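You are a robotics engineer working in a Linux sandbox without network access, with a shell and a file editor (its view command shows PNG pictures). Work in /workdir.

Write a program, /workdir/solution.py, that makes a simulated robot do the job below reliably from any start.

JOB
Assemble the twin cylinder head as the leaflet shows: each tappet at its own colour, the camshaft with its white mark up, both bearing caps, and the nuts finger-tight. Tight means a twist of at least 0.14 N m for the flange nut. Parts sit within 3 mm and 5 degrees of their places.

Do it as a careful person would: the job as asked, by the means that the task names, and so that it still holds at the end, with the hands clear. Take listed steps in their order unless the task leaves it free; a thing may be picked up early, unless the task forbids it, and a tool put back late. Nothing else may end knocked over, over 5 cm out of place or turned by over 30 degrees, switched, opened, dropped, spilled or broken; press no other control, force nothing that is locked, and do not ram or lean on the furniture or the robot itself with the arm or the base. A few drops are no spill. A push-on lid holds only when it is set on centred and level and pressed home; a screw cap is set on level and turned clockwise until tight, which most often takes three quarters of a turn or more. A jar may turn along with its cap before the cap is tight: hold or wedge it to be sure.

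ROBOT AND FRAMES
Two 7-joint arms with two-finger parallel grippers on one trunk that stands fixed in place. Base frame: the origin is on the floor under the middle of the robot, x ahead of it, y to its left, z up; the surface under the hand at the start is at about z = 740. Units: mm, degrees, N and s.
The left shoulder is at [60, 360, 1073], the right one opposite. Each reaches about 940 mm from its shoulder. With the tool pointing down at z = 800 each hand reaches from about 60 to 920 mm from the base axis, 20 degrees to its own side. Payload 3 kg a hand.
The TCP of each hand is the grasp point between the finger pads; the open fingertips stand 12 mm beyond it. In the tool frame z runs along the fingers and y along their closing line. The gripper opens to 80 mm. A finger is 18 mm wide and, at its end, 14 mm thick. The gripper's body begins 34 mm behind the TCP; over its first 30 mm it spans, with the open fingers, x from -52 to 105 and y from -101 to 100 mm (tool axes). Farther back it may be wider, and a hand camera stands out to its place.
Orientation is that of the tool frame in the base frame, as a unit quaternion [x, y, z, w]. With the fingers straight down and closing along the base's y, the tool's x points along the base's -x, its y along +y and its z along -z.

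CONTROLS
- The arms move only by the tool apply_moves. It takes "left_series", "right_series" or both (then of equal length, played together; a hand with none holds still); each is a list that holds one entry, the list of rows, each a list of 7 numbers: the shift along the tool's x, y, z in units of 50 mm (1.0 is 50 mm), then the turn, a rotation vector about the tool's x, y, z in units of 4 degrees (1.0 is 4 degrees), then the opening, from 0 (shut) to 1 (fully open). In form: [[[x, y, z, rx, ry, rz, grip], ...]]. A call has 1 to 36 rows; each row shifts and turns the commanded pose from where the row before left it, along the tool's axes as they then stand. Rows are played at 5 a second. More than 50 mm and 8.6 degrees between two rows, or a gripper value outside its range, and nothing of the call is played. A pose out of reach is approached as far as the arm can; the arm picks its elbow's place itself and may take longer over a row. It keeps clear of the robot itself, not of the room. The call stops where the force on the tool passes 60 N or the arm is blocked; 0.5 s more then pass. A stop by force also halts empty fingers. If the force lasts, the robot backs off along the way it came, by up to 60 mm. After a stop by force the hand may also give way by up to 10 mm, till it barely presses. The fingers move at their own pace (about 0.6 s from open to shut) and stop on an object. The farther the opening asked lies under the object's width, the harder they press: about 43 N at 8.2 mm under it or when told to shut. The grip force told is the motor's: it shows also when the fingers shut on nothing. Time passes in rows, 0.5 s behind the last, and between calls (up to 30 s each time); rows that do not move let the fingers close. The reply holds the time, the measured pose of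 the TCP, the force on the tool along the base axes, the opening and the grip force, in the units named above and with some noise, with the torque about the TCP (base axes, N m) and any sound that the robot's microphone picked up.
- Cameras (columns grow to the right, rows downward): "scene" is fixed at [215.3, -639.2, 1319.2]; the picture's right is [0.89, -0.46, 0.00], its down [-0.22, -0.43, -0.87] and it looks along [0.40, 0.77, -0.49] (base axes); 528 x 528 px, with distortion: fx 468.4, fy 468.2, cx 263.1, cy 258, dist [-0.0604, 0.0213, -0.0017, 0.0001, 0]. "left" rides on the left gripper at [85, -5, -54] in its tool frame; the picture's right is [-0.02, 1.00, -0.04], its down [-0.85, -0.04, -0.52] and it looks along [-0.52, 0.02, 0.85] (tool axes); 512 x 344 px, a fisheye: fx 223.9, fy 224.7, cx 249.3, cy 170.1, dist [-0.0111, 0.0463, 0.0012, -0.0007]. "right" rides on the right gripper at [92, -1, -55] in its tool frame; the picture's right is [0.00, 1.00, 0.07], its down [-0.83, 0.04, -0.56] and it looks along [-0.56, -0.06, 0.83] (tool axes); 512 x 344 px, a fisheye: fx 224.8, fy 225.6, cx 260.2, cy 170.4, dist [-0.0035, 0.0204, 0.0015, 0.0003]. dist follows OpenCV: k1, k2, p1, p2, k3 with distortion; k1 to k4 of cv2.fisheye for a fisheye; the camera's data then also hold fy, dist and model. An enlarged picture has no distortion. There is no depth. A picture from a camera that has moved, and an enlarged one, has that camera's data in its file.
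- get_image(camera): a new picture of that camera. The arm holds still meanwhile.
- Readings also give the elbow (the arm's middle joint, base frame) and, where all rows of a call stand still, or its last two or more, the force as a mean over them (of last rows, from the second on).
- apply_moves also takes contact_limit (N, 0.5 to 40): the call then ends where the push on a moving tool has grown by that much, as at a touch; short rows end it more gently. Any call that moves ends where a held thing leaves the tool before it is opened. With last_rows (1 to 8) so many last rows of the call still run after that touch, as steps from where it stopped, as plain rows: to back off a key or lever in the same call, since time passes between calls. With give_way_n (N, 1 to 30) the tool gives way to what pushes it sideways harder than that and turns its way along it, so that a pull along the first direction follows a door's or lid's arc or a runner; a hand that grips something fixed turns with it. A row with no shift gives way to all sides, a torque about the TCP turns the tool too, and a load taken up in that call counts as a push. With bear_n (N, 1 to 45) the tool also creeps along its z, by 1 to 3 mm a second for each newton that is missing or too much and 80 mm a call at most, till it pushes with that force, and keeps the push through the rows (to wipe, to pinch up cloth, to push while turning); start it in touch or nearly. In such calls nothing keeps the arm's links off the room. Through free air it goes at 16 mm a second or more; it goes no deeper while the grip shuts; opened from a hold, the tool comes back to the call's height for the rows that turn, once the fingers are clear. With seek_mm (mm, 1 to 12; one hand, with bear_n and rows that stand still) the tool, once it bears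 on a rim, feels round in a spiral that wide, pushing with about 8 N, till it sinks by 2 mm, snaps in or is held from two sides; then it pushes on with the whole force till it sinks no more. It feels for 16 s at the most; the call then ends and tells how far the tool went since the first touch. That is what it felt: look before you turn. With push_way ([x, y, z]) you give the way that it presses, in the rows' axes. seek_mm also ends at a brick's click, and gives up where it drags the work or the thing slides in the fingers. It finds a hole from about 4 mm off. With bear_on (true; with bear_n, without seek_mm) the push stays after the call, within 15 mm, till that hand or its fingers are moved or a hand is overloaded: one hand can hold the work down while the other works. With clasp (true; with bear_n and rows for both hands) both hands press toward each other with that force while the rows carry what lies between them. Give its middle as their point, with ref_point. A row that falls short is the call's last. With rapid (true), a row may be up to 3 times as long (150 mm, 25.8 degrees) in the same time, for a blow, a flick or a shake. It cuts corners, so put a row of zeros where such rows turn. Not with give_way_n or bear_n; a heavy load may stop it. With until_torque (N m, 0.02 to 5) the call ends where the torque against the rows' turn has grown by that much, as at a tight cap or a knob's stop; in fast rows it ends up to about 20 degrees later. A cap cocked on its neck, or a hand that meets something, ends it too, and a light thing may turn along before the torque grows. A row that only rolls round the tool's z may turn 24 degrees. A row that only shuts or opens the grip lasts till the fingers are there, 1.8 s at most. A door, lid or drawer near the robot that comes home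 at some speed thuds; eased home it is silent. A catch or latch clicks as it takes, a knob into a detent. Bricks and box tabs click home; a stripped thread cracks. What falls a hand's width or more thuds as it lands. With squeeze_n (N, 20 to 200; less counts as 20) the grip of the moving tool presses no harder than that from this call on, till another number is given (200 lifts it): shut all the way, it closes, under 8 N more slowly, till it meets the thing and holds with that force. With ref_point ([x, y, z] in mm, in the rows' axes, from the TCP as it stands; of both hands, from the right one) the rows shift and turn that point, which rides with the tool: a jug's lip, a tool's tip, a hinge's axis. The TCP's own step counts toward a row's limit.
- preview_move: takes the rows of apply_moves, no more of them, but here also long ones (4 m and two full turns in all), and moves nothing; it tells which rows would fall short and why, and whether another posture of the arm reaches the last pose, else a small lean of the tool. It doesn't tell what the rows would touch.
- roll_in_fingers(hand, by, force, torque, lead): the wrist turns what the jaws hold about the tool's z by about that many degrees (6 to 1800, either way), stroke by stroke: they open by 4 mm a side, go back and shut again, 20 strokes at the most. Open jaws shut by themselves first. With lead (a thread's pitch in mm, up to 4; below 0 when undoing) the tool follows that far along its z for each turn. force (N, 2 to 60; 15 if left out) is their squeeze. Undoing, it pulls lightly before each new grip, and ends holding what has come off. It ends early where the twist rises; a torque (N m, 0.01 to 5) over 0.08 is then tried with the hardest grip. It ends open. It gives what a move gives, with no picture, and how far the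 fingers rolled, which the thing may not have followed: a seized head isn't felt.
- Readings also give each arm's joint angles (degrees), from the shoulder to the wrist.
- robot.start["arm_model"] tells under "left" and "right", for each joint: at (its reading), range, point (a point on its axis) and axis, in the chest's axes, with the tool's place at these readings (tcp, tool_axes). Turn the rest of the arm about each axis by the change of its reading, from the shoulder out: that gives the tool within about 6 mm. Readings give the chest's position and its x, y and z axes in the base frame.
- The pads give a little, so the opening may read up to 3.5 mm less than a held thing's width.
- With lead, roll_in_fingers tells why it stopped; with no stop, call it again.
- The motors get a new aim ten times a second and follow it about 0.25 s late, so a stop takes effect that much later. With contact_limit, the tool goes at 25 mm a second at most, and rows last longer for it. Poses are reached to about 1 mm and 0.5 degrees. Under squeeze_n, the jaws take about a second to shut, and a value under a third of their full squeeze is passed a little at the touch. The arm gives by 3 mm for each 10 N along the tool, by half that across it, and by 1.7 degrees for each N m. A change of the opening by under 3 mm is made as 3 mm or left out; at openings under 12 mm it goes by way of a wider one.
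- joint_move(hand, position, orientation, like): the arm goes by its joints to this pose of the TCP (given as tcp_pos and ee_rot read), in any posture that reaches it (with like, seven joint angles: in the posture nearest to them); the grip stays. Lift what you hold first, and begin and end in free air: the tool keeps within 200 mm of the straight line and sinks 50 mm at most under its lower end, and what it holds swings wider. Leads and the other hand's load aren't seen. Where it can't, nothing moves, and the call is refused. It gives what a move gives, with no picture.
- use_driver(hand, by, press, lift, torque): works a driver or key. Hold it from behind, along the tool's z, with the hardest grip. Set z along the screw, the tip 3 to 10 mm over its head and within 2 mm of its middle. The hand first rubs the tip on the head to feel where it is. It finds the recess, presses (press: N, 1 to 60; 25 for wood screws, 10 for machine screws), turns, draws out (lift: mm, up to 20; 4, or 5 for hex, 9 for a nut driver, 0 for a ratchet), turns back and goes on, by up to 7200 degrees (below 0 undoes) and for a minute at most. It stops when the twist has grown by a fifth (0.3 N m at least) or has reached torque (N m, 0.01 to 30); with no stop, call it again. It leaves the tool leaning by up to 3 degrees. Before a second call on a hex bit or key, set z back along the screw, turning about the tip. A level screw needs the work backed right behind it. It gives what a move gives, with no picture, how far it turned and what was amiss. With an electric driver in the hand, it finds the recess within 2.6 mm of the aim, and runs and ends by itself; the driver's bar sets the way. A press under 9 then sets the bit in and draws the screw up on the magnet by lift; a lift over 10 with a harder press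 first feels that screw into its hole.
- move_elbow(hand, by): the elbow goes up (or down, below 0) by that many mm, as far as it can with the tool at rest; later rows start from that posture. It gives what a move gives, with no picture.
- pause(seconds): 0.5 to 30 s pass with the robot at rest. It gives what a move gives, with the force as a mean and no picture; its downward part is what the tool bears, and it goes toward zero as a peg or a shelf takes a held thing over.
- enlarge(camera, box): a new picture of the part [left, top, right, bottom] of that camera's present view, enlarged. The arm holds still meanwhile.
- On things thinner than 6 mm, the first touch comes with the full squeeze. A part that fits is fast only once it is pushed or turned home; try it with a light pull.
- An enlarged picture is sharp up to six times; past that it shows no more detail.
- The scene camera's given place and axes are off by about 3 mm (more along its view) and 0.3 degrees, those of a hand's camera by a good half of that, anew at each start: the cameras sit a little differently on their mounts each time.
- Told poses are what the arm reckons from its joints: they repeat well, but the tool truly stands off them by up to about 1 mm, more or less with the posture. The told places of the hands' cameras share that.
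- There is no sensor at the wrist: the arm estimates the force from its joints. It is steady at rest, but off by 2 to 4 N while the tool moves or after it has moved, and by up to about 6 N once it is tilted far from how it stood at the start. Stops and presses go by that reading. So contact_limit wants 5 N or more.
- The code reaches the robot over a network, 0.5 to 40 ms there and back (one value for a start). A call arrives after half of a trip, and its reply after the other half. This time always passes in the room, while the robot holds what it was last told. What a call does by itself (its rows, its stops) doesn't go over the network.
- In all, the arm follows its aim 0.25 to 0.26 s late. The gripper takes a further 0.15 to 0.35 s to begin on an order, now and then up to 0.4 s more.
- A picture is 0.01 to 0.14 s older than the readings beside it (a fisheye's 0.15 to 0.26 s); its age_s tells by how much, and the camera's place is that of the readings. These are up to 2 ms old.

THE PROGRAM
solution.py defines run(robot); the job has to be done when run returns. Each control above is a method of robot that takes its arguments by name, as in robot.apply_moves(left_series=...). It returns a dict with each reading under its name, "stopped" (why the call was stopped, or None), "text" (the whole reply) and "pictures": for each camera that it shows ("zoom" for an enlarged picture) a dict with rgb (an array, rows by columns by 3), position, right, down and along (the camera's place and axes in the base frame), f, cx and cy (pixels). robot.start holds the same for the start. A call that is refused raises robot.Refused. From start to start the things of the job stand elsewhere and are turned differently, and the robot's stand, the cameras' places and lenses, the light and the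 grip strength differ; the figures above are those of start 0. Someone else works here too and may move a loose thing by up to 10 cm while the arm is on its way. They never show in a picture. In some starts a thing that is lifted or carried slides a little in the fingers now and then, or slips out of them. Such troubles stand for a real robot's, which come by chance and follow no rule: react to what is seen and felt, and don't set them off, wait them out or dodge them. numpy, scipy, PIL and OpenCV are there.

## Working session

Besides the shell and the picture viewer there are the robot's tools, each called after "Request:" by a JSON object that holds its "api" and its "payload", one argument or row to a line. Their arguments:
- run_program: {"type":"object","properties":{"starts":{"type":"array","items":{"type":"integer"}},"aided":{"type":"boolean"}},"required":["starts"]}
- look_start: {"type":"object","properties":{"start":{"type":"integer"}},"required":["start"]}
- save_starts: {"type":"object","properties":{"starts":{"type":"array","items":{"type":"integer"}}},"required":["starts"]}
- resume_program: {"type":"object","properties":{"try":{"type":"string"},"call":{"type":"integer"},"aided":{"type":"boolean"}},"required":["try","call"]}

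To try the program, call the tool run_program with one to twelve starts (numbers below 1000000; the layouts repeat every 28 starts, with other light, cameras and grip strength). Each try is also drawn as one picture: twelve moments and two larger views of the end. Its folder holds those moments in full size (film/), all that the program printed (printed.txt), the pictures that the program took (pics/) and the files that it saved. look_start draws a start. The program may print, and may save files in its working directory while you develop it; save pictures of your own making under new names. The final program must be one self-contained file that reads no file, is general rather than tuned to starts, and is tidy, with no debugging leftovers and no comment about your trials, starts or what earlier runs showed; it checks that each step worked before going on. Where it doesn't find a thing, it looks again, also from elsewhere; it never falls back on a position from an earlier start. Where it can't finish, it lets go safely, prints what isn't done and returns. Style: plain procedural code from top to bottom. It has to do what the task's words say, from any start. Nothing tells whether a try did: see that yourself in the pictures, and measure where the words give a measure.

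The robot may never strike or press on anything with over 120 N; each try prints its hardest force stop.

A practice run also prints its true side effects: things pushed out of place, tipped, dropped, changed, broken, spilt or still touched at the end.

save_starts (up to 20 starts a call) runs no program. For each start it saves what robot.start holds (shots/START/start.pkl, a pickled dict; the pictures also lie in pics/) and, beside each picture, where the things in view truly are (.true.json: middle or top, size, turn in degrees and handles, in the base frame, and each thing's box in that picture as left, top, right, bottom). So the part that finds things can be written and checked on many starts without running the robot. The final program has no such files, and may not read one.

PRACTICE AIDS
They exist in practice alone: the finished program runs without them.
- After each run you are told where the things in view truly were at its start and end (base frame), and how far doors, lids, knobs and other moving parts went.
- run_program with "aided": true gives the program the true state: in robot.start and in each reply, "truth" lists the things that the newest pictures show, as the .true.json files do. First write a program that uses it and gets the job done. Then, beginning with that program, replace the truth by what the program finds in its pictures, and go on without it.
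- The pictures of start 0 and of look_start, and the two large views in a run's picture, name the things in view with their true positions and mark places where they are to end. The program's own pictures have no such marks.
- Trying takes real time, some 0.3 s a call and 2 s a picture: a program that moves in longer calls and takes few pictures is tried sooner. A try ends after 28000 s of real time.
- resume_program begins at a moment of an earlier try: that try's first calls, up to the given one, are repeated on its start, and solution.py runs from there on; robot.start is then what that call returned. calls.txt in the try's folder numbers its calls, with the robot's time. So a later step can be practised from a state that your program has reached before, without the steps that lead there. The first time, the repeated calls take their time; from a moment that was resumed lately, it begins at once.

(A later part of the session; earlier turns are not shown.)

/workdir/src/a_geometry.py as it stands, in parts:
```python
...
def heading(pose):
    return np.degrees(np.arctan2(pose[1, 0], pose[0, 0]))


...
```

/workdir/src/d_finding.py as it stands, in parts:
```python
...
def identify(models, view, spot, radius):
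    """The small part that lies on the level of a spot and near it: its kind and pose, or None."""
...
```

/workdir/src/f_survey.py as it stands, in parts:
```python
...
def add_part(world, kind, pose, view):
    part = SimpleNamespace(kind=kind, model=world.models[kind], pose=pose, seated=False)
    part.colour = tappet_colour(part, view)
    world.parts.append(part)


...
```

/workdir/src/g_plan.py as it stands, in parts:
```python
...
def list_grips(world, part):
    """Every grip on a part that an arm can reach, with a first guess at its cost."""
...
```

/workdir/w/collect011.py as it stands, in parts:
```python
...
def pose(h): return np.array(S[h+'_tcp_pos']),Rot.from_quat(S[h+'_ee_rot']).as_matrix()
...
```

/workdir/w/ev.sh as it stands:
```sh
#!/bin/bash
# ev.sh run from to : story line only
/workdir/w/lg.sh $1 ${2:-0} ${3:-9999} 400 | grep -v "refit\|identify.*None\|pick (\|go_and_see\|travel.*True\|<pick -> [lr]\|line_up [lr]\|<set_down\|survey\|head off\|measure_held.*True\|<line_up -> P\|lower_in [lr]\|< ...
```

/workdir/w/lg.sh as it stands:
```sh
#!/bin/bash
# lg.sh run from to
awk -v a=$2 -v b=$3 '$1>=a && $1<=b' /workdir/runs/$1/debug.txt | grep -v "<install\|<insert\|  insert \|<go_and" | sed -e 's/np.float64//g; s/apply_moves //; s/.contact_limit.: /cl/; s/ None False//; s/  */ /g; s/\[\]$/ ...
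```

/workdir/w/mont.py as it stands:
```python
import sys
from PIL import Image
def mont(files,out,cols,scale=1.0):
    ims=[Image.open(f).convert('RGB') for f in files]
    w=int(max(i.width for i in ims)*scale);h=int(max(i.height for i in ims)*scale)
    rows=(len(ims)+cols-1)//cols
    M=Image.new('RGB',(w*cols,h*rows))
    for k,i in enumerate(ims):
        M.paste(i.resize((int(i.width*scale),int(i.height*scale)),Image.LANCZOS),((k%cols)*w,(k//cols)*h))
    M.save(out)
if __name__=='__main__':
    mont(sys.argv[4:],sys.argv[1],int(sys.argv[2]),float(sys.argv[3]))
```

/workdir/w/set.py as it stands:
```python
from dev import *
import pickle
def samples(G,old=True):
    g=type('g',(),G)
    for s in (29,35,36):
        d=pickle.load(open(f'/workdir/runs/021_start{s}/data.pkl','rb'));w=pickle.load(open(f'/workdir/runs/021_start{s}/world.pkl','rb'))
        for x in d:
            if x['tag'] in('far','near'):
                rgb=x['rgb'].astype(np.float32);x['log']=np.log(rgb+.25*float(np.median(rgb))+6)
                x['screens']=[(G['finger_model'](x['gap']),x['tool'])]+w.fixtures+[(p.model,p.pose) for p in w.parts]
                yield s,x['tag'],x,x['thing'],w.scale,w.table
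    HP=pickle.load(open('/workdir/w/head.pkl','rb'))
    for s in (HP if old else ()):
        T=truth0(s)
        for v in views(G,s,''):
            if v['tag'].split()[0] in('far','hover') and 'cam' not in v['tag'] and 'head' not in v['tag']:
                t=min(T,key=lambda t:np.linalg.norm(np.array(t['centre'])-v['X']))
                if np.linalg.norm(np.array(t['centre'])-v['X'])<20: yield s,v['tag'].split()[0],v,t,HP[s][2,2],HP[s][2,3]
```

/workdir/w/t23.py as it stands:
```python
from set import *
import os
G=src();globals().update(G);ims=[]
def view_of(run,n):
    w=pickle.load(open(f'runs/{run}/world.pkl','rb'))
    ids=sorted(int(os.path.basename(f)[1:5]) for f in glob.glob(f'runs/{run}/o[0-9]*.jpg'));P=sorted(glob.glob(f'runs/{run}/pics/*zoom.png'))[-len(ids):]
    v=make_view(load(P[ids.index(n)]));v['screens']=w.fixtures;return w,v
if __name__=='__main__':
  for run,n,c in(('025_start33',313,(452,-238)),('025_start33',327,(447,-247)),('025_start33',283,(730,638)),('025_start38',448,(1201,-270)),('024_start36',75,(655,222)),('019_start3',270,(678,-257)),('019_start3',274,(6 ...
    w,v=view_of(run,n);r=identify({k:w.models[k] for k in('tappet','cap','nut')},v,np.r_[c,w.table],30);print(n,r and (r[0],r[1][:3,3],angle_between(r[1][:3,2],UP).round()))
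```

Request:
{"api": "run_program", "payload": {
  "starts": [56,57,58,59,60,61,62,63,64,65,66,67],
  "aided": true
}}

```text
start 56: the program ran to its end; ended at 456 s after 286 calls; force stops 0; side effects: none; picture: runs/026_start56/film.png
truly, at the start (base frame, mm): red tappet middle [542.0, 429.0, 754.0], turned 46.0 degrees; yellow tappet middle [489.0, 508.0, 754.0], turned -53.0 degrees; green tappet middle [624.0, 403.0, 754.0], turned 122.0 degrees; blue tappet middle [566.0, 330.0, 754.0], turned -146.0 degrees; camshaft middle [493.0, 134.0, 775.0], turned -95.0 degrees; bearing cap middle [655.0, -123.0, 750.0], turned -148.0 degrees; bearing cap middle [662.0, -261.0, 750.0], turned 98.0 degrees; flange nut middle [445.0, -126.0, 748.0], turned -157.0 degrees; flange nut middle [449.0, -187.0, 748.0], turned 12.0 degrees; flange nut middle [512.0, -41.0, 748.0], turned 15.0 degrees; flange nut middle [547.0, -198.0, 748.0], turned 101.0 degrees
truly, at the end (base frame, mm): red tappet middle [677.0, 166.0, 835.0], turned -49.0 degrees; yellow tappet middle [673.0, 125.0, 835.0], turned -56.0 degrees; green tappet middle [669.0, 83.0, 835.0], turned 117.0 degrees; blue tappet middle [665.0, 41.0, 835.0], turned -151.0 degrees; camshaft middle [672.0, 119.0, 864.0], turned -95.0 degrees; bearing cap middle [679.0, 203.0, 874.0], turned -95.0 degrees; bearing cap middle [663.0, 5.0, 874.0], turned 85.0 degrees; flange nut middle [709.0, 200.0, 897.0], turned -155.0 degrees; flange nut middle [691.0, 2.0, 897.0], turned 10.0 degrees; flange nut middle [650.0, 205.0, 897.0], turned 9.0 degrees; flange nut middle [633.0, 8.0, 897.0], turned 100.0 degrees
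The cylinder head is assembled.
TRUE tap4 2.0/0 cam1 0.8/1 cap2 1.7/0 nut4 6.5/0
real 555 cpu 63

start 57: the program ran to its end; ended at 527 s after 319 calls; force stops 0; side effects: none; picture: runs/026_start57/film.png
truly, at the start (base frame, mm): red tappet middle [436.0, 366.0, 745.0], turned 84.0 degrees; yellow tappet middle [673.0, 397.0, 745.0], turned -89.0 degrees; green tappet middle [400.0, 323.0, 745.0], turned -118.0 degrees; blue tappet middle [545.0, 350.0, 745.0], turned 39.0 degrees; camshaft middle [512.0, 112.0, 765.0], turned -79.0 degrees; bearing cap middle [792.0, -85.0, 741.0], turned 174.0 degrees; bearing cap middle [783.0, -209.0, 741.0], turned 175.0 degrees; flange nut middle [612.0, -113.0, 739.0], turned 25.0 degrees; flange nut middle [640.0, -161.0, 739.0], turned -3.0 degrees; flange nut middle [625.0, -81.0, 739.0], turned 162.0 degrees; flange nut middle [687.0, -242.0, 739.0], turned -168.0 degrees
truly, at the end (base frame, mm): red tappet middle [680.0, 191.0, 823.0], turned 8.0 degrees; yellow tappet middle [687.0, 152.0, 823.0], turned -95.0 degrees; green tappet middle [695.0, 113.0, 823.0], turned -131.0 degrees; blue tappet middle [703.0, 74.0, 823.0], turned 4.0 degrees; camshaft middle [689.0, 146.0, 850.0], turned -79.0 degrees; bearing cap middle [709.0, 39.0, 859.0], turned 101.0 degrees; bearing cap middle [673.0, 225.0, 859.0], turned 100.0 degrees; flange nut middle [646.0, 220.0, 882.0], turned 26.0 degrees; flange nut middle [737.0, 45.0, 882.0], turned -64.0 degrees; flange nut middle [701.0, 231.0, 882.0], turned 161.0 degrees; flange nut middle [682.0, 34.0, 882.0], turned -169.0 degrees
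The cylinder head is assembled.
TRUE tap4 3.1/0 cam1 2.3/0 cap2 2.3/0 nut4 5.5/0
real 631 cpu 82 travel@272 line_up@272

start 58: the program ran to its end; ended at 476 s after 299 calls; force stops 0; side effects: none; picture: runs/026_start58/film.png
truly, at the start (base frame, mm): red tappet middle [608.0, 292.0, 751.0], turned 65.0 degrees; yellow tappet middle [556.0, 342.0, 751.0], turned -142.0 degrees; green tappet middle [447.0, 369.0, 751.0], turned -105.0 degrees; blue tappet middle [532.0, 195.0, 751.0], turned 31.0 degrees; camshaft middle [407.0, 29.0, 758.0], turned 92.0 degrees; bearing cap middle [625.0, -283.0, 747.0], turned -50.0 degrees; bearing cap middle [559.0, -389.0, 747.0], turned -94.0 degrees; flange nut middle [378.0, -185.0, 746.0], turned 95.0 degrees; flange nut middle [392.0, -376.0, 746.0], turned -54.0 degrees; flange nut middle [601.0, -225.0, 746.0], turned -11.0 degrees; flange nut middle [369.0, -248.0, 746.0], turned 164.0 degrees
truly, at the end (base frame, mm): red tappet middle [618.0, 19.0, 825.0], turned -32.0 degrees; yellow tappet middle [614.0, -19.0, 825.0], turned 151.0 degrees; green tappet middle [610.0, -57.0, 825.0], turned -107.0 degrees; blue tappet middle [606.0, -94.0, 825.0], turned 11.0 degrees; camshaft middle [613.0, -24.0, 851.0], turned -96.0 degrees; bearing cap middle [602.0, -127.0, 860.0], turned -95.0 degrees; bearing cap middle [622.0, 52.0, 860.0], turned -97.0 degrees; flange nut middle [595.0, 55.0, 881.0], turned 98.0 degrees; flange nut middle [576.0, -124.0, 881.0], turned -51.0 degrees; flange nut middle [648.0, 49.0, 881.0], turned -6.0 degrees; flange nut middle [628.0, -130.0, 881.0], turned 159.0 degrees
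Not fitted: camshaft
TRUE tap4 3.3/0 cam1 3.2/7 cap2 4.0/0 nut4 8.5/0
real 576 cpu 79 look_again@79 pick@79

start 59: the program ran to its end; ended at 435 s after 286 calls; force stops 0; side effects: none; picture: runs/026_start59/film.png
truly, at the start (base frame, mm): red tappet middle [534.0, 418.0, 759.0], turned 35.0 degrees; yellow tappet middle [618.0, 474.0, 759.0], turned 137.0 degrees; green tappet middle [634.0, 417.0, 759.0], turned 78.0 degrees; blue tappet middle [593.0, 548.0, 759.0], turned 109.0 degrees; camshaft middle [550.0, 166.0, 777.0], turned -90.0 degrees; bearing cap middle [697.0, -41.0, 755.0], turned -74.0 degrees; bearing cap middle [571.0, -40.0, 755.0], turned -158.0 degrees; flange nut middle [705.0, -123.0, 753.0], turned -14.0 degrees; flange nut middle [621.0, -178.0, 753.0], turned 26.0 degrees; flange nut middle [619.0, -48.0, 753.0], turned 49.0 degrees; flange nut middle [745.0, -159.0, 753.0], turned 112.0 degrees; leaflet middle [970.0, -18.0, 870.0], turned -96.0 degrees
truly, at the end (base frame, mm): red tappet middle [730.0, 210.0, 831.0], turned -54.0 degrees; yellow tappet middle [730.0, 174.0, 831.0], turned 137.0 degrees; green tappet middle [730.0, 136.0, 831.0], turned 78.0 degrees; blue tappet middle [731.0, 100.0, 831.0], turned 112.0 degrees; camshaft middle [730.0, 169.0, 856.0], turned -90.0 degrees; bearing cap middle [730.0, 67.0, 865.0], turned -89.0 degrees; bearing cap middle [729.0, 243.0, 865.0], turned -90.0 degrees; flange nut middle [705.0, 67.0, 886.0], turned 0.0 degrees; flange nut middle [703.0, 243.0, 886.0], turned 30.0 degrees; flange nut middle [755.0, 243.0, 886.0], turned 46.0 degrees; flange nut middle [757.0, 67.0, 886.0], turned 106.0 degrees
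Not fitted: nut
TRUE tap4 2.5/0 cam1 1.7/1 cap2 2.6/0 nut4 8.1/0
real 559 cpu 70

start 60: the program ran to its end; ended at 425 s after 290 calls; force stops 0; side effects: none; picture: runs/026_start60/film.png
truly, at the start (base frame, mm): red tappet middle [446.0, 315.0, 748.0], turned -48.0 degrees; yellow tappet middle [399.0, 47.0, 748.0], turned 115.0 degrees; green tappet middle [511.0, 170.0, 748.0], turned -72.0 degrees; blue tappet middle [440.0, 173.0, 748.0], turned 15.0 degrees; camshaft middle [338.0, -19.0, 769.0], turned -95.0 degrees; bearing cap middle [648.0, -156.0, 744.0], turned -168.0 degrees; bearing cap middle [578.0, -307.0, 744.0], turned 167.0 degrees; flange nut middle [413.0, -253.0, 742.0], turned 57.0 degrees; flange nut middle [430.0, -299.0, 742.0], turned 140.0 degrees; flange nut middle [331.0, -304.0, 742.0], turned 34.0 degrees; flange nut middle [482.0, -327.0, 742.0], turned 178.0 degrees; leaflet middle [808.0, -228.0, 869.0], turned -102.0 degrees
truly, at the end (base frame, mm): red tappet middle [522.0, 13.0, 828.0], turned -141.0 degrees; yellow tappet middle [518.0, -28.0, 828.0], turned 94.0 degrees; green tappet middle [515.0, -69.0, 828.0], turned -76.0 degrees; blue tappet middle [512.0, -109.0, 828.0], turned -35.0 degrees; camshaft middle [518.0, -35.0, 856.0], turned -95.0 degrees; bearing cap middle [508.0, -145.0, 865.0], turned -95.0 degrees; bearing cap middle [524.0, 48.0, 865.0], turned -94.0 degrees; flange nut middle [537.0, -147.0, 890.0], turned 56.0 degrees; flange nut middle [496.0, 51.0, 890.0], turned 145.0 degrees; flange nut middle [480.0, -143.0, 890.0], turned 41.0 degrees; flange nut middle [553.0, 46.0, 890.0], turned 175.0 degrees
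The cylinder head is assembled.
TRUE tap4 2.2/0 cam1 1.4/1 cap2 1.3/0 nut4 8.9/0
real 555 cpu 70

start 61: the program ran to its end; ended at 480 s after 298 calls; force stops 0; side effects: none; picture: runs/026_start61/film.png
truly, at the start (base frame, mm): red tappet middle [500.0, 197.0, 745.0], turned -166.0 degrees; yellow tappet middle [624.0, 120.0, 745.0], turned -79.0 degrees; green tappet middle [571.0, 198.0, 745.0], turned 159.0 degrees; blue tappet middle [380.0, 214.0, 745.0], turned 101.0 degrees; camshaft middle [399.0, -58.0, 767.0], turned -97.0 degrees; bearing cap middle [574.0, -330.0, 741.0], turned 150.0 degrees; bearing cap middle [495.0, -452.0, 741.0], turned -35.0 degrees; flange nut middle [433.0, -194.0, 739.0], turned 155.0 degrees; flange nut middle [308.0, -325.0, 739.0], turned 114.0 degrees; flange nut middle [330.0, -246.0, 739.0], turned -23.0 degrees; flange nut middle [379.0, -264.0, 739.0], turned 177.0 degrees; leaflet middle [848.0, -157.0, 874.0], turned -83.0 degrees
truly, at the end (base frame, mm): red tappet middle [584.0, -31.0, 828.0], turned -83.0 degrees; yellow tappet middle [578.0, -74.0, 828.0], turned -70.0 degrees; green tappet middle [573.0, -116.0, 828.0], turned 150.0 degrees; blue tappet middle [568.0, -158.0, 828.0], turned -177.0 degrees; camshaft middle [578.0, -79.0, 857.0], turned -97.0 degrees; bearing cap middle [588.0, 5.0, 867.0], turned 83.0 degrees; bearing cap middle [564.0, -195.0, 867.0], turned -97.0 degrees; flange nut middle [618.0, 2.0, 892.0], turned 158.0 degrees; flange nut middle [534.0, -191.0, 892.0], turned 112.0 degrees; flange nut middle [593.0, -198.0, 892.0], turned -23.0 degrees; flange nut middle [559.0, 9.0, 892.0], turned 173.0 degrees
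The cylinder head is assembled.
TRUE tap4 1.8/0 cam1 0.8/1 cap2 2.0/0 nut4 8.6/0
real 586 cpu 64

start 62: the program ran to its end; ended at 475 s after 323 calls; force stops 0; side effects: none; picture: runs/026_start62/film.png
truly, at the start (base frame, mm): red tappet middle [780.0, -272.0, 752.0], turned 90.0 degrees; yellow tappet middle [569.0, -9.0, 752.0], turned 68.0 degrees; green tappet middle [791.0, -195.0, 752.0], turned 70.0 degrees; blue tappet middle [644.0, -62.0, 752.0], turned -143.0 degrees; camshaft middle [469.0, -277.0, 772.0], turned -121.0 degrees; bearing cap middle [398.0, -475.0, 748.0], turned -78.0 degrees; bearing cap middle [469.0, -644.0, 748.0], turned -102.0 degrees; flange nut middle [297.0, -478.0, 746.0], turned -70.0 degrees; flange nut middle [291.0, -588.0, 746.0], turned -98.0 degrees; flange nut middle [544.0, -589.0, 746.0], turned 43.0 degrees; flange nut middle [469.0, -605.0, 746.0], turned -55.0 degrees
truly, at the end (base frame, mm): red tappet middle [647.0, -331.0, 830.0], turned 74.0 degrees; yellow tappet middle [627.0, -365.0, 830.0], turned 36.0 degrees; green tappet middle [606.0, -399.0, 830.0], turned 60.0 degrees; blue tappet middle [585.0, -433.0, 830.0], turned -97.0 degrees; camshaft middle [624.0, -369.0, 857.0], turned -121.0 degrees; bearing cap middle [567.0, -464.0, 867.0], turned -121.0 degrees; bearing cap middle [665.0, -300.0, 867.0], turned -121.0 degrees; flange nut middle [543.0, -449.0, 890.0], turned -74.0 degrees; flange nut middle [591.0, -478.0, 890.0], turned -91.0 degrees; flange nut middle [641.0, -286.0, 890.0], turned 44.0 degrees; flange nut middle [689.0, -315.0, 890.0], turned -61.0 degrees
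The cylinder head is assembled.
TRUE tap4 2.4/0 cam1 3.1/0 cap2 3.0/0 nut4 9.5/0
real 645 cpu 99 pick@197

start 63: the program ran to its end; ended at 410 s after 235 calls; force stops 0; side effects: ch blue on the floor; picture: runs/026_start63/film.png
truly, at the start (base frame, mm): red tappet middle [747.0, 303.0, 744.0], turned -12.0 degrees; yellow tappet middle [664.0, 363.0, 744.0], turned -150.0 degrees; green tappet middle [587.0, 248.0, 744.0], turned 165.0 degrees; blue tappet middle [520.0, 221.0, 744.0], turned -64.0 degrees; camshaft middle [544.0, 23.0, 766.0], turned -95.0 degrees; bearing cap middle [782.0, -264.0, 740.0], turned 121.0 degrees; bearing cap middle [528.0, -358.0, 740.0], turned 116.0 degrees; flange nut middle [498.0, -235.0, 738.0], turned 77.0 degrees; flange nut middle [609.0, -405.0, 738.0], turned 87.0 degrees; flange nut middle [671.0, -278.0, 738.0], turned 99.0 degrees; flange nut middle [622.0, -340.0, 738.0], turned 107.0 degrees
truly, at the end (base frame, mm): red tappet middle [728.0, 55.0, 829.0], turned -107.0 degrees; yellow tappet middle [724.0, 12.0, 829.0], turned -157.0 degrees; green tappet middle [720.0, -31.0, 829.0], turned 168.0 degrees; blue tappet middle [293.0, 377.0, 4.0], turned 149.0 degrees; camshaft middle [544.0, 23.0, 766.0], turned -95.0 degrees; bearing cap middle [782.0, -264.0, 740.0], turned 121.0 degrees; bearing cap middle [528.0, -358.0, 740.0], turned 116.0 degrees; flange nut middle [498.0, -235.0, 738.0], turned 77.0 degrees; flange nut middle [609.0, -405.0, 738.0], turned 87.0 degrees; flange nut middle [671.0, -278.0, 738.0], turned 99.0 degrees; flange nut middle [622.0, -340.0, 738.0], turned 107.0 degrees
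Stopped: a tappet is nowhere to be seen
Not fitted: blue tappet, camshaft, cap, cap, nut, nut, nut, nut
TRUE tap4 1028.8/180 cam1 200.4/1 cap2 333.6/0 nut4 339.6/0
real 578 cpu 120 travel@122 line_up@122

start 64: the program ran to its end; ended at 511 s after 337 calls; force stops 0; side effects: none; picture: runs/026_start64/film.png
truly, at the start (base frame, mm): red tappet middle [474.0, 258.0, 754.0], turned 104.0 degrees; yellow tappet middle [588.0, 324.0, 754.0], turned -106.0 degrees; green tappet middle [499.0, 339.0, 754.0], turned 94.0 degrees; blue tappet middle [344.0, 280.0, 754.0], turned 0.0 degrees; camshaft middle [406.0, 125.0, 773.0], turned -87.0 degrees; bearing cap middle [587.0, -67.0, 750.0], turned -21.0 degrees; bearing cap middle [588.0, -208.0, 750.0], turned -109.0 degrees; flange nut middle [364.0, -3.0, 748.0], turned 176.0 degrees; flange nut middle [566.0, -317.0, 748.0], turned 138.0 degrees; flange nut middle [466.0, -26.0, 748.0], turned -102.0 degrees; flange nut middle [420.0, -94.0, 748.0], turned -108.0 degrees; leaflet middle [833.0, 115.0, 874.0], turned -100.0 degrees
truly, at the end (base frame, mm): red tappet middle [584.0, 179.0, 830.0], turned 8.0 degrees; yellow tappet middle [586.0, 140.0, 830.0], turned -98.0 degrees; green tappet middle [588.0, 101.0, 830.0], turned 96.0 degrees; blue tappet middle [590.0, 61.0, 830.0], turned 92.0 degrees; camshaft middle [586.0, 134.0, 857.0], turned -87.0 degrees; bearing cap middle [591.0, 27.0, 866.0], turned -86.0 degrees; bearing cap middle [583.0, 212.0, 866.0], turned -87.0 degrees; flange nut middle [619.0, 29.0, 888.0], turned -177.0 degrees; flange nut middle [564.0, 26.0, 888.0], turned 138.0 degrees; flange nut middle [555.0, 211.0, 888.0], turned -103.0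 degrees; flange nut middle [610.0, 214.0, 888.0], turned -102.0 degrees
The cylinder head is assembled.
TRUE tap4 2.0/0 cam1 1.8/0 cap2 1.2/0 nut4 6.7/0
real 656 cpu 104 look_again@156 pick@156 pick@258

start 65: the program ran to its end; ended at 319 s after 219 calls; force stops 0; side effects: none; picture: runs/026_start65/film.png
truly, at the start (base frame, mm): red tappet middle [655.0, 565.0, 746.0], turned 36.0 degrees; yellow tappet middle [557.0, 436.0, 746.0], turned 13.0 degrees; green tappet middle [423.0, 512.0, 746.0], turned -14.0 degrees; blue tappet middle [410.0, 453.0, 746.0], turned 158.0 degrees; camshaft middle [503.0, 236.0, 765.0], turned -77.0 degrees; bearing cap middle [609.0, 81.0, 742.0], turned 15.0 degrees; bearing cap middle [712.0, -12.0, 742.0], turned 84.0 degrees; flange nut middle [482.0, 60.0, 740.0], turned -150.0 degrees; flange nut middle [512.0, -3.0, 740.0], turned -131.0 degrees; flange nut middle [580.0, -19.0, 740.0], turned -35.0 degrees; flange nut middle [525.0, -144.0, 740.0], turned -124.0 degrees
truly, at the end (base frame, mm): red tappet middle [669.0, 318.0, 822.0], turned -104.0 degrees; yellow tappet middle [546.0, 423.0, 748.0], turned -42.0 degrees; green tappet middle [423.0, 512.0, 746.0], turned -14.0 degrees; blue tappet middle [410.0, 453.0, 746.0], turned 158.0 degrees; camshaft middle [503.0, 236.0, 765.0], turned -77.0 degrees; bearing cap middle [609.0, 81.0, 742.0], turned 15.0 degrees; bearing cap middle [712.0, -12.0, 742.0], turned 84.0 degrees; flange nut middle [482.0, 60.0, 740.0], turned -150.0 degrees; flange nut middle [512.0, -3.0, 740.0], turned -131.0 degrees; flange nut middle [580.0, -19.0, 740.0], turned -35.0 degrees; flange nut middle [525.0, -144.0, 740.0], turned -124.0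 degrees
Stopped: a tappet is nowhere to be seen
Not fitted: yellow tappet, green tappet, blue tappet, camshaft, cap, cap, nut, nut, nut, nut
TRUE tap4 385.3/90 cam1 197.8/0 cap2 215.9/0 nut4 368.2/0
real 555 cpu 141 travel@83 line_up@83 pick@87 pick@92 pick@96

start 66: the program ran to its end; ended at 552 s after 360 calls; force stops 0; side effects: none; picture: runs/026_start66/film.png
truly, at the start (base frame, mm): red tappet middle [554.0, 349.0, 744.0], turned 35.0 degrees; yellow tappet middle [449.0, 336.0, 744.0], turned 22.0 degrees; green tappet middle [649.0, 387.0, 744.0], turned -120.0 degrees; blue tappet middle [485.0, 431.0, 744.0], turned -36.0 degrees; camshaft middle [550.0, 158.0, 764.0], turned -76.0 degrees; bearing cap middle [668.0, -9.0, 741.0], turned -172.0 degrees; bearing cap middle [815.0, -201.0, 741.0], turned 5.0 degrees; flange nut middle [721.0, -155.0, 739.0], turned -148.0 degrees; flange nut middle [547.0, -78.0, 739.0], turned 61.0 degrees; flange nut middle [522.0, 13.0, 739.0], turned -77.0 degrees; flange nut middle [677.0, -116.0, 739.0], turned -107.0 degrees
truly, at the end (base frame, mm): red tappet middle [714.0, 244.0, 820.0], turned -42.0 degrees; yellow tappet middle [723.0, 207.0, 820.0], turned 21.0 degrees; green tappet middle [733.0, 169.0, 820.0], turned -122.0 degrees; blue tappet middle [742.0, 132.0, 820.0], turned -37.0 degrees; camshaft middle [725.0, 201.0, 846.0], turned -76.0 degrees; bearing cap middle [705.0, 277.0, 855.0], turned -75.0 degrees; bearing cap middle [749.0, 98.0, 855.0], turned 104.0 degrees; flange nut middle [723.0, 92.0, 878.0], turned 179.0 degrees; flange nut middle [679.0, 271.0, 878.0], turned 59.0 degrees; flange nut middle [732.0, 284.0, 878.0], turned -77.0 degrees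; flange nut middle [776.0, 105.0, 878.0], turned -106.0 degrees
The cylinder head is assembled.
TRUE tap4 1.0/0 cam1 0.7/2 cap2 1.6/0 nut4 7.4/0
real 734 cpu 135 pick@171 pick@175 pick@289 pick@296

start 67: the program ran to its end; ended at 405 s after 287 calls; force stops 0; side effects: none; picture: runs/026_start67/film.png
truly, at the start (base frame, mm): red tappet middle [524.0, 570.0, 747.0], turned -78.0 degrees; yellow tappet middle [467.0, 392.0, 747.0], turned 48.0 degrees; green tappet middle [391.0, 526.0, 747.0], turned -149.0 degrees; blue tappet middle [299.0, 614.0, 747.0], turned 173.0 degrees; camshaft middle [424.0, 245.0, 766.0], turned -77.0 degrees; bearing cap middle [684.0, 93.0, 743.0], turned 41.0 degrees; bearing cap middle [747.0, 4.0, 743.0], turned -27.0 degrees; flange nut middle [491.0, 32.0, 742.0], turned -33.0 degrees; flange nut middle [442.0, -23.0, 742.0], turned 64.0 degrees; flange nut middle [494.0, 162.0, 742.0], turned -95.0 degrees; flange nut middle [613.0, -12.0, 742.0], turned 63.0 degrees
truly, at the end (base frame, mm): red tappet middle [590.0, 326.0, 819.0], turned 160.0 degrees; yellow tappet middle [598.0, 290.0, 819.0], turned 46.0 degrees; green tappet middle [606.0, 253.0, 819.0], turned -148.0 degrees; blue tappet middle [614.0, 218.0, 819.0], turned 158.0 degrees; camshaft middle [599.0, 285.0, 845.0], turned -77.0 degrees; bearing cap middle [622.0, 186.0, 853.0], turned 102.0 degrees; bearing cap middle [583.0, 358.0, 853.0], turned -77.0 degrees; flange nut middle [608.0, 363.0, 875.0], turned -32.0 degrees; flange nut middle [647.0, 191.0, 875.0], turned 58.0 degrees; flange nut middle [557.0, 352.0, 875.0], turned -92.0 degrees; flange nut middle [596.0, 180.0, 875.0], turned 58.0 degrees
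The cylinder head is assembled.
TRUE tap4 1.0/0 cam1 1.5/0 cap2 1.3/0 nut4 7.8/0
real 515 cpu 63
```

```bash
cd /workdir && w/ev.sh 026_start58 125 200 | grep -v "id 10"; w/ev.sh 026_start58 280 300 | grep err;  w/ev.sh 026_start59 270 300 | grep err; echo; w/lg.sh 026_start63 117 122 | grep "shut\|\*\|travel"; w/lg.sh 026_start57 267 276 | grep "shut\|\*\|travel\|ident"; w/ev.sh 026_start65 80 97; for s in 56 57 58 59 60 61 62 64 66 67; do w/ev.sh 026_start$s | grep "err cam" | awk '{printf "%s ", $6}'; echo -n " | "; done
```

```text
 126 206 shut 27.1
 130 213 * {cl12} [604.1, -92.2, 861] F [-0.2, 0.5, -1] gap 27 
 137 220 err tappet -> (-1.94,0.55) 
 137 220 install seat[610 -35 848]
 139 228 plan right P([402 46 760] y92 t154.5) w41 c5 
 143 236 plan right P([405 45 761] y92 t154.5) w41 c2 
 146 243 shut 19.2
 161 267 err camshaft -> (-0.06,0.36) [2.2s]
 161 267 install seat[619 54 857]
 162 267 plan right P([ 557 -388 754] y-3 t179.6) w29 c-0 
 165 274 plan right P([ 560 -387 754] y-3 t180.0) w29 c-1 
 168 282 shut 18.5
 178 297 err cap -> (0.54,0.65) 
 178 297 install seat[ 600 -126 857]
 179 297 plan right P([ 623 -281 754] y39 t179.9) w29 c-0 
 182 302 plan right P([ 625 -281 755] y39 t179.9) w29 c-1 
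 185 310 shut 18.5
 195 323 err cap -> (0.71,1.00) 
 195 323 install seat[646 51 872]
 196 323 plan right P([ 599 -224 752] y79 t179.9) w22 c-0 
 199 329 plan right P([ 601 -224 754] y78 t179.9) w22 c-1 
 283 467 err camshaft -> (0.33,7.13) [2.0s]
 285 467 err cap -> (-0.35,1.07) 
 287 467 err cap -> (0.40,0.47) 
 289 467 err nut -> (6.07,0.92) 
 291 467 err nut -> (5.44,0.85) 
 293 467 err nut -> (6.84,0.42) 
 295 467 err nut -> (6.15,0.72) 
 270 425 err camshaft -> (0.25,2.17) [2.1s]
 272 425 err cap -> (0.27,0.94) 
 274 425 err cap -> (-0.45,0.58) 
 276 425 err nut -> (5.28,0.12) 
 278 425 err nut -> (4.95,0.34) 
 280 425 err nut -> (6.49,0.37) 
 282 425 err nut -> (6.27,0.30) 

 117 194 travel left P([519.3 222. 817.3] y-74.4 t179.8) -> True 
 119 199 shut 31.5
 122 203 * {} [670.6, 28.2, 908.6] F [-2.7, 0.5, -1.0] gap 20.1 ['stopped in row 17 (left hand): the held thing left the tool; the commanded pose is now the measured one'
 122 203 travel left P([714.9 -72.1 869. ] y-95.2 t179.5) -> False 
 267 454 travel right P([ 685.9 -239.8 809.6] y-77.7 t179.9) -> True 
 269 459 shut 12.2
 272 462 * {} [685.5, -240.0, 879.4] F [0.8, 1.1, 0.7] gap 0.0 ['stopped in row 7 (right hand): the held thing left the tool; the commanded pose is now the measured one']
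 272 462 travel right P([681.2 33.7 914. ] y-78.9 t179.6) -> False 
 274 465 travel right P([ 700.2 -297.5 1074.1] y-80.0 t156.0) -> True 
 276 465 identify [ 691.31 -228.05 735.95] 30 -> (nut,P([ 684.8 -228. 742.7] y15.0 t180.0)) [1.3s]
 80 120 shut 27.7
 83 122 * {} [557.5, 437.8, 889] F [0.3, 1.9, -0] gap 0 ['row 7 (left hand): the held thing left the tool']
 83 122 travel left P([677 280 860] y-32 t179.7) -> False 
 83 122 <line_up -> None 
 83 122 set_down left seat
 83 122 forget {tappet P([557 437 876] y0 t0.3) False yellow} -> None 
 87 128 id 30 -> (tappet,P([545 423 747] y-132 t89.7)) [1.5s]
 87 128 forget {tappet P([545 423 747] y-132 t89.7) False None} doubtful=True -> None 
 87 128 plan None 
 87 128 <pick -> None 
 92 131 id 30 -> (tappet,P([548 421 748 ] y-132 t90.4)) [1.4s]
 92 131 forget {tappet P([548 421 748 ] y-132 t90.4) False None} doubtful=True -> None 
 92 131 plan None 
 92 131 <pick -> None 
 96 135 id 30 -> (tappet,P([547 421 748 ] y-132 t90.0)) [1.2s]
 96 135 forget {tappet P([547 421 748 ] y-132 t90.0) False None} doubtful=True -> None 
 96 135 plan None 
 96 135 <pick -> None 
(-0.07,0.63) (0.08,0.36)  | (0.26,1.22) (0.02,0.64)  | (-0.06,0.36) (0.33,7.13)  | (-0.33,0.80) (0.25,2.17)  | (0.07,0.50) (0.10,0.25)  | (0.01,0.70) (0.29,0.23)  | (-0.17,0.66) (0.08,0.34)  | (0.11,0.57) (-0.03,0.45)  | (0.06,1.87) (0.02,1.79)  | (0.22,1.69) (0.17,1.33)  | 
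```

```bash
cd /workdir && cat > w/t24.py <<'E'
from t23 import *
w,v=view_of('026_start65',87)
r=identify({'tappet':w.models['tappet']},v,np.r_[546,423,w.table],30);print(r[1])
add_part(w,'tappet',r[1],v);p=w.parts[-1]
g=list_grips(w,p);print(len(g))
for q in w.parts: print(q.kind,q.pose[:3,3])
for m,P in w.fixtures: print(P[:3,3],heading(P),m['corners'].min(0),m['corners'].max(0))
E
python3 w/t24.py; grep -h "find_leaflet" runs/026_start65/debug.txt | cut -c1-200; rm -f w/m.png; R=runs/026_start58;  w/lg.sh 026_start58 168 280 | grep "\*\|head off" | cut -c1-110; python3 w/mont.py w/m.png 4 0.6 $(w/lg.sh 026_start58 160 283 | grep "head off\|seat_error.*cam" | awk -v R=$R '{printf "%s/o%04d.jpg ",R,$1}')
```

```text
[[ -0.     0.74  -0.67 546.9 ]
 [ -0.    -0.67  -0.74 423.87]
 [ -1.    -0.     0.01 747.8 ]
 [  0.     0.     0.     1.  ]]
160
camshaft [505.9  222.32 764.2 ]
cap [608.76  81.65 741.86]
nut [511.88  -2.67 739.99]
nut [481.59  60.15 740.01]
tappet [410.41 452.99 746.06]
tappet [422.68 511.77 746.31]
tappet [668.77 319.01 821.08]
nut [ 525.09 -144.08  740.13]
nut [579.93 -19.45 740.19]
cap [712.07 -12.49 741.62]
tappet [546.9  423.87 747.8 ]
[681.72 261.38 733.31] -77.39284698947039 [-146.14  -82.81    0.  ] [146.14  82.81 146.53]
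[896.71 278.79 734.25] -88.84294167731748 [-223.78   -3.14    0.  ] [223.78 208.09 281.29]
[505.3  222.08 733.1 ] -77.48003990451632 [-107.17  -21.43    0.  ] [107.17  21.43  29.91]
  22    27    find_leaflet P([681.7 261.4 733.3] y-77.4 t0.0) arr -> P([896.6 273.7 733.3] y-89.4 t0.0) 
 173 288 head off [ 0.78 -0.9 1.5 ] [-0.07 0.09 0.06] [(0.58)]
 190 315 head off [1.51 0.45 1.36] [0.13 0.03 0.06] [(0.55)]
 207 344 head off [ 0.99 -1.48 2.52] [-0.04 0.05 -0.01] [(0.63)]
 209 348 * {cl9} [647.7, 49.6, 890.3] F [0.0, 0.8, 0.4] gap 11.6 ["stopped in row 8 (right hand): the force on
 229 386 head off [ 2. -2.59 1.05] [-0.06 0.03 -0.08] [(0.47)]
 233 392 * {cl9} [595.4, 54.5, 897.3] F [-0.7, 0.2, -0.4] gap 11.6 ["stopped in row 6 (left hand): the force o
 234 394 * {cl12} [594.8, 54.9, 890.3] F [-0.8, 0.5, 1.4] gap 11.6 ["stopped in row 8 (left hand): the force o
 249 415 head off [ 1.77 -0.67 1.61] [0.05 0.02 0.08] [(0.53)]
 271 452 head off [1.29 0.36 1.46] [0.15 0.29 0.04] [(0.55)]
 280 464 head off [ 0.22 -0.27 0.63] [0.02 0.18 0.04] [(0.6)]
```

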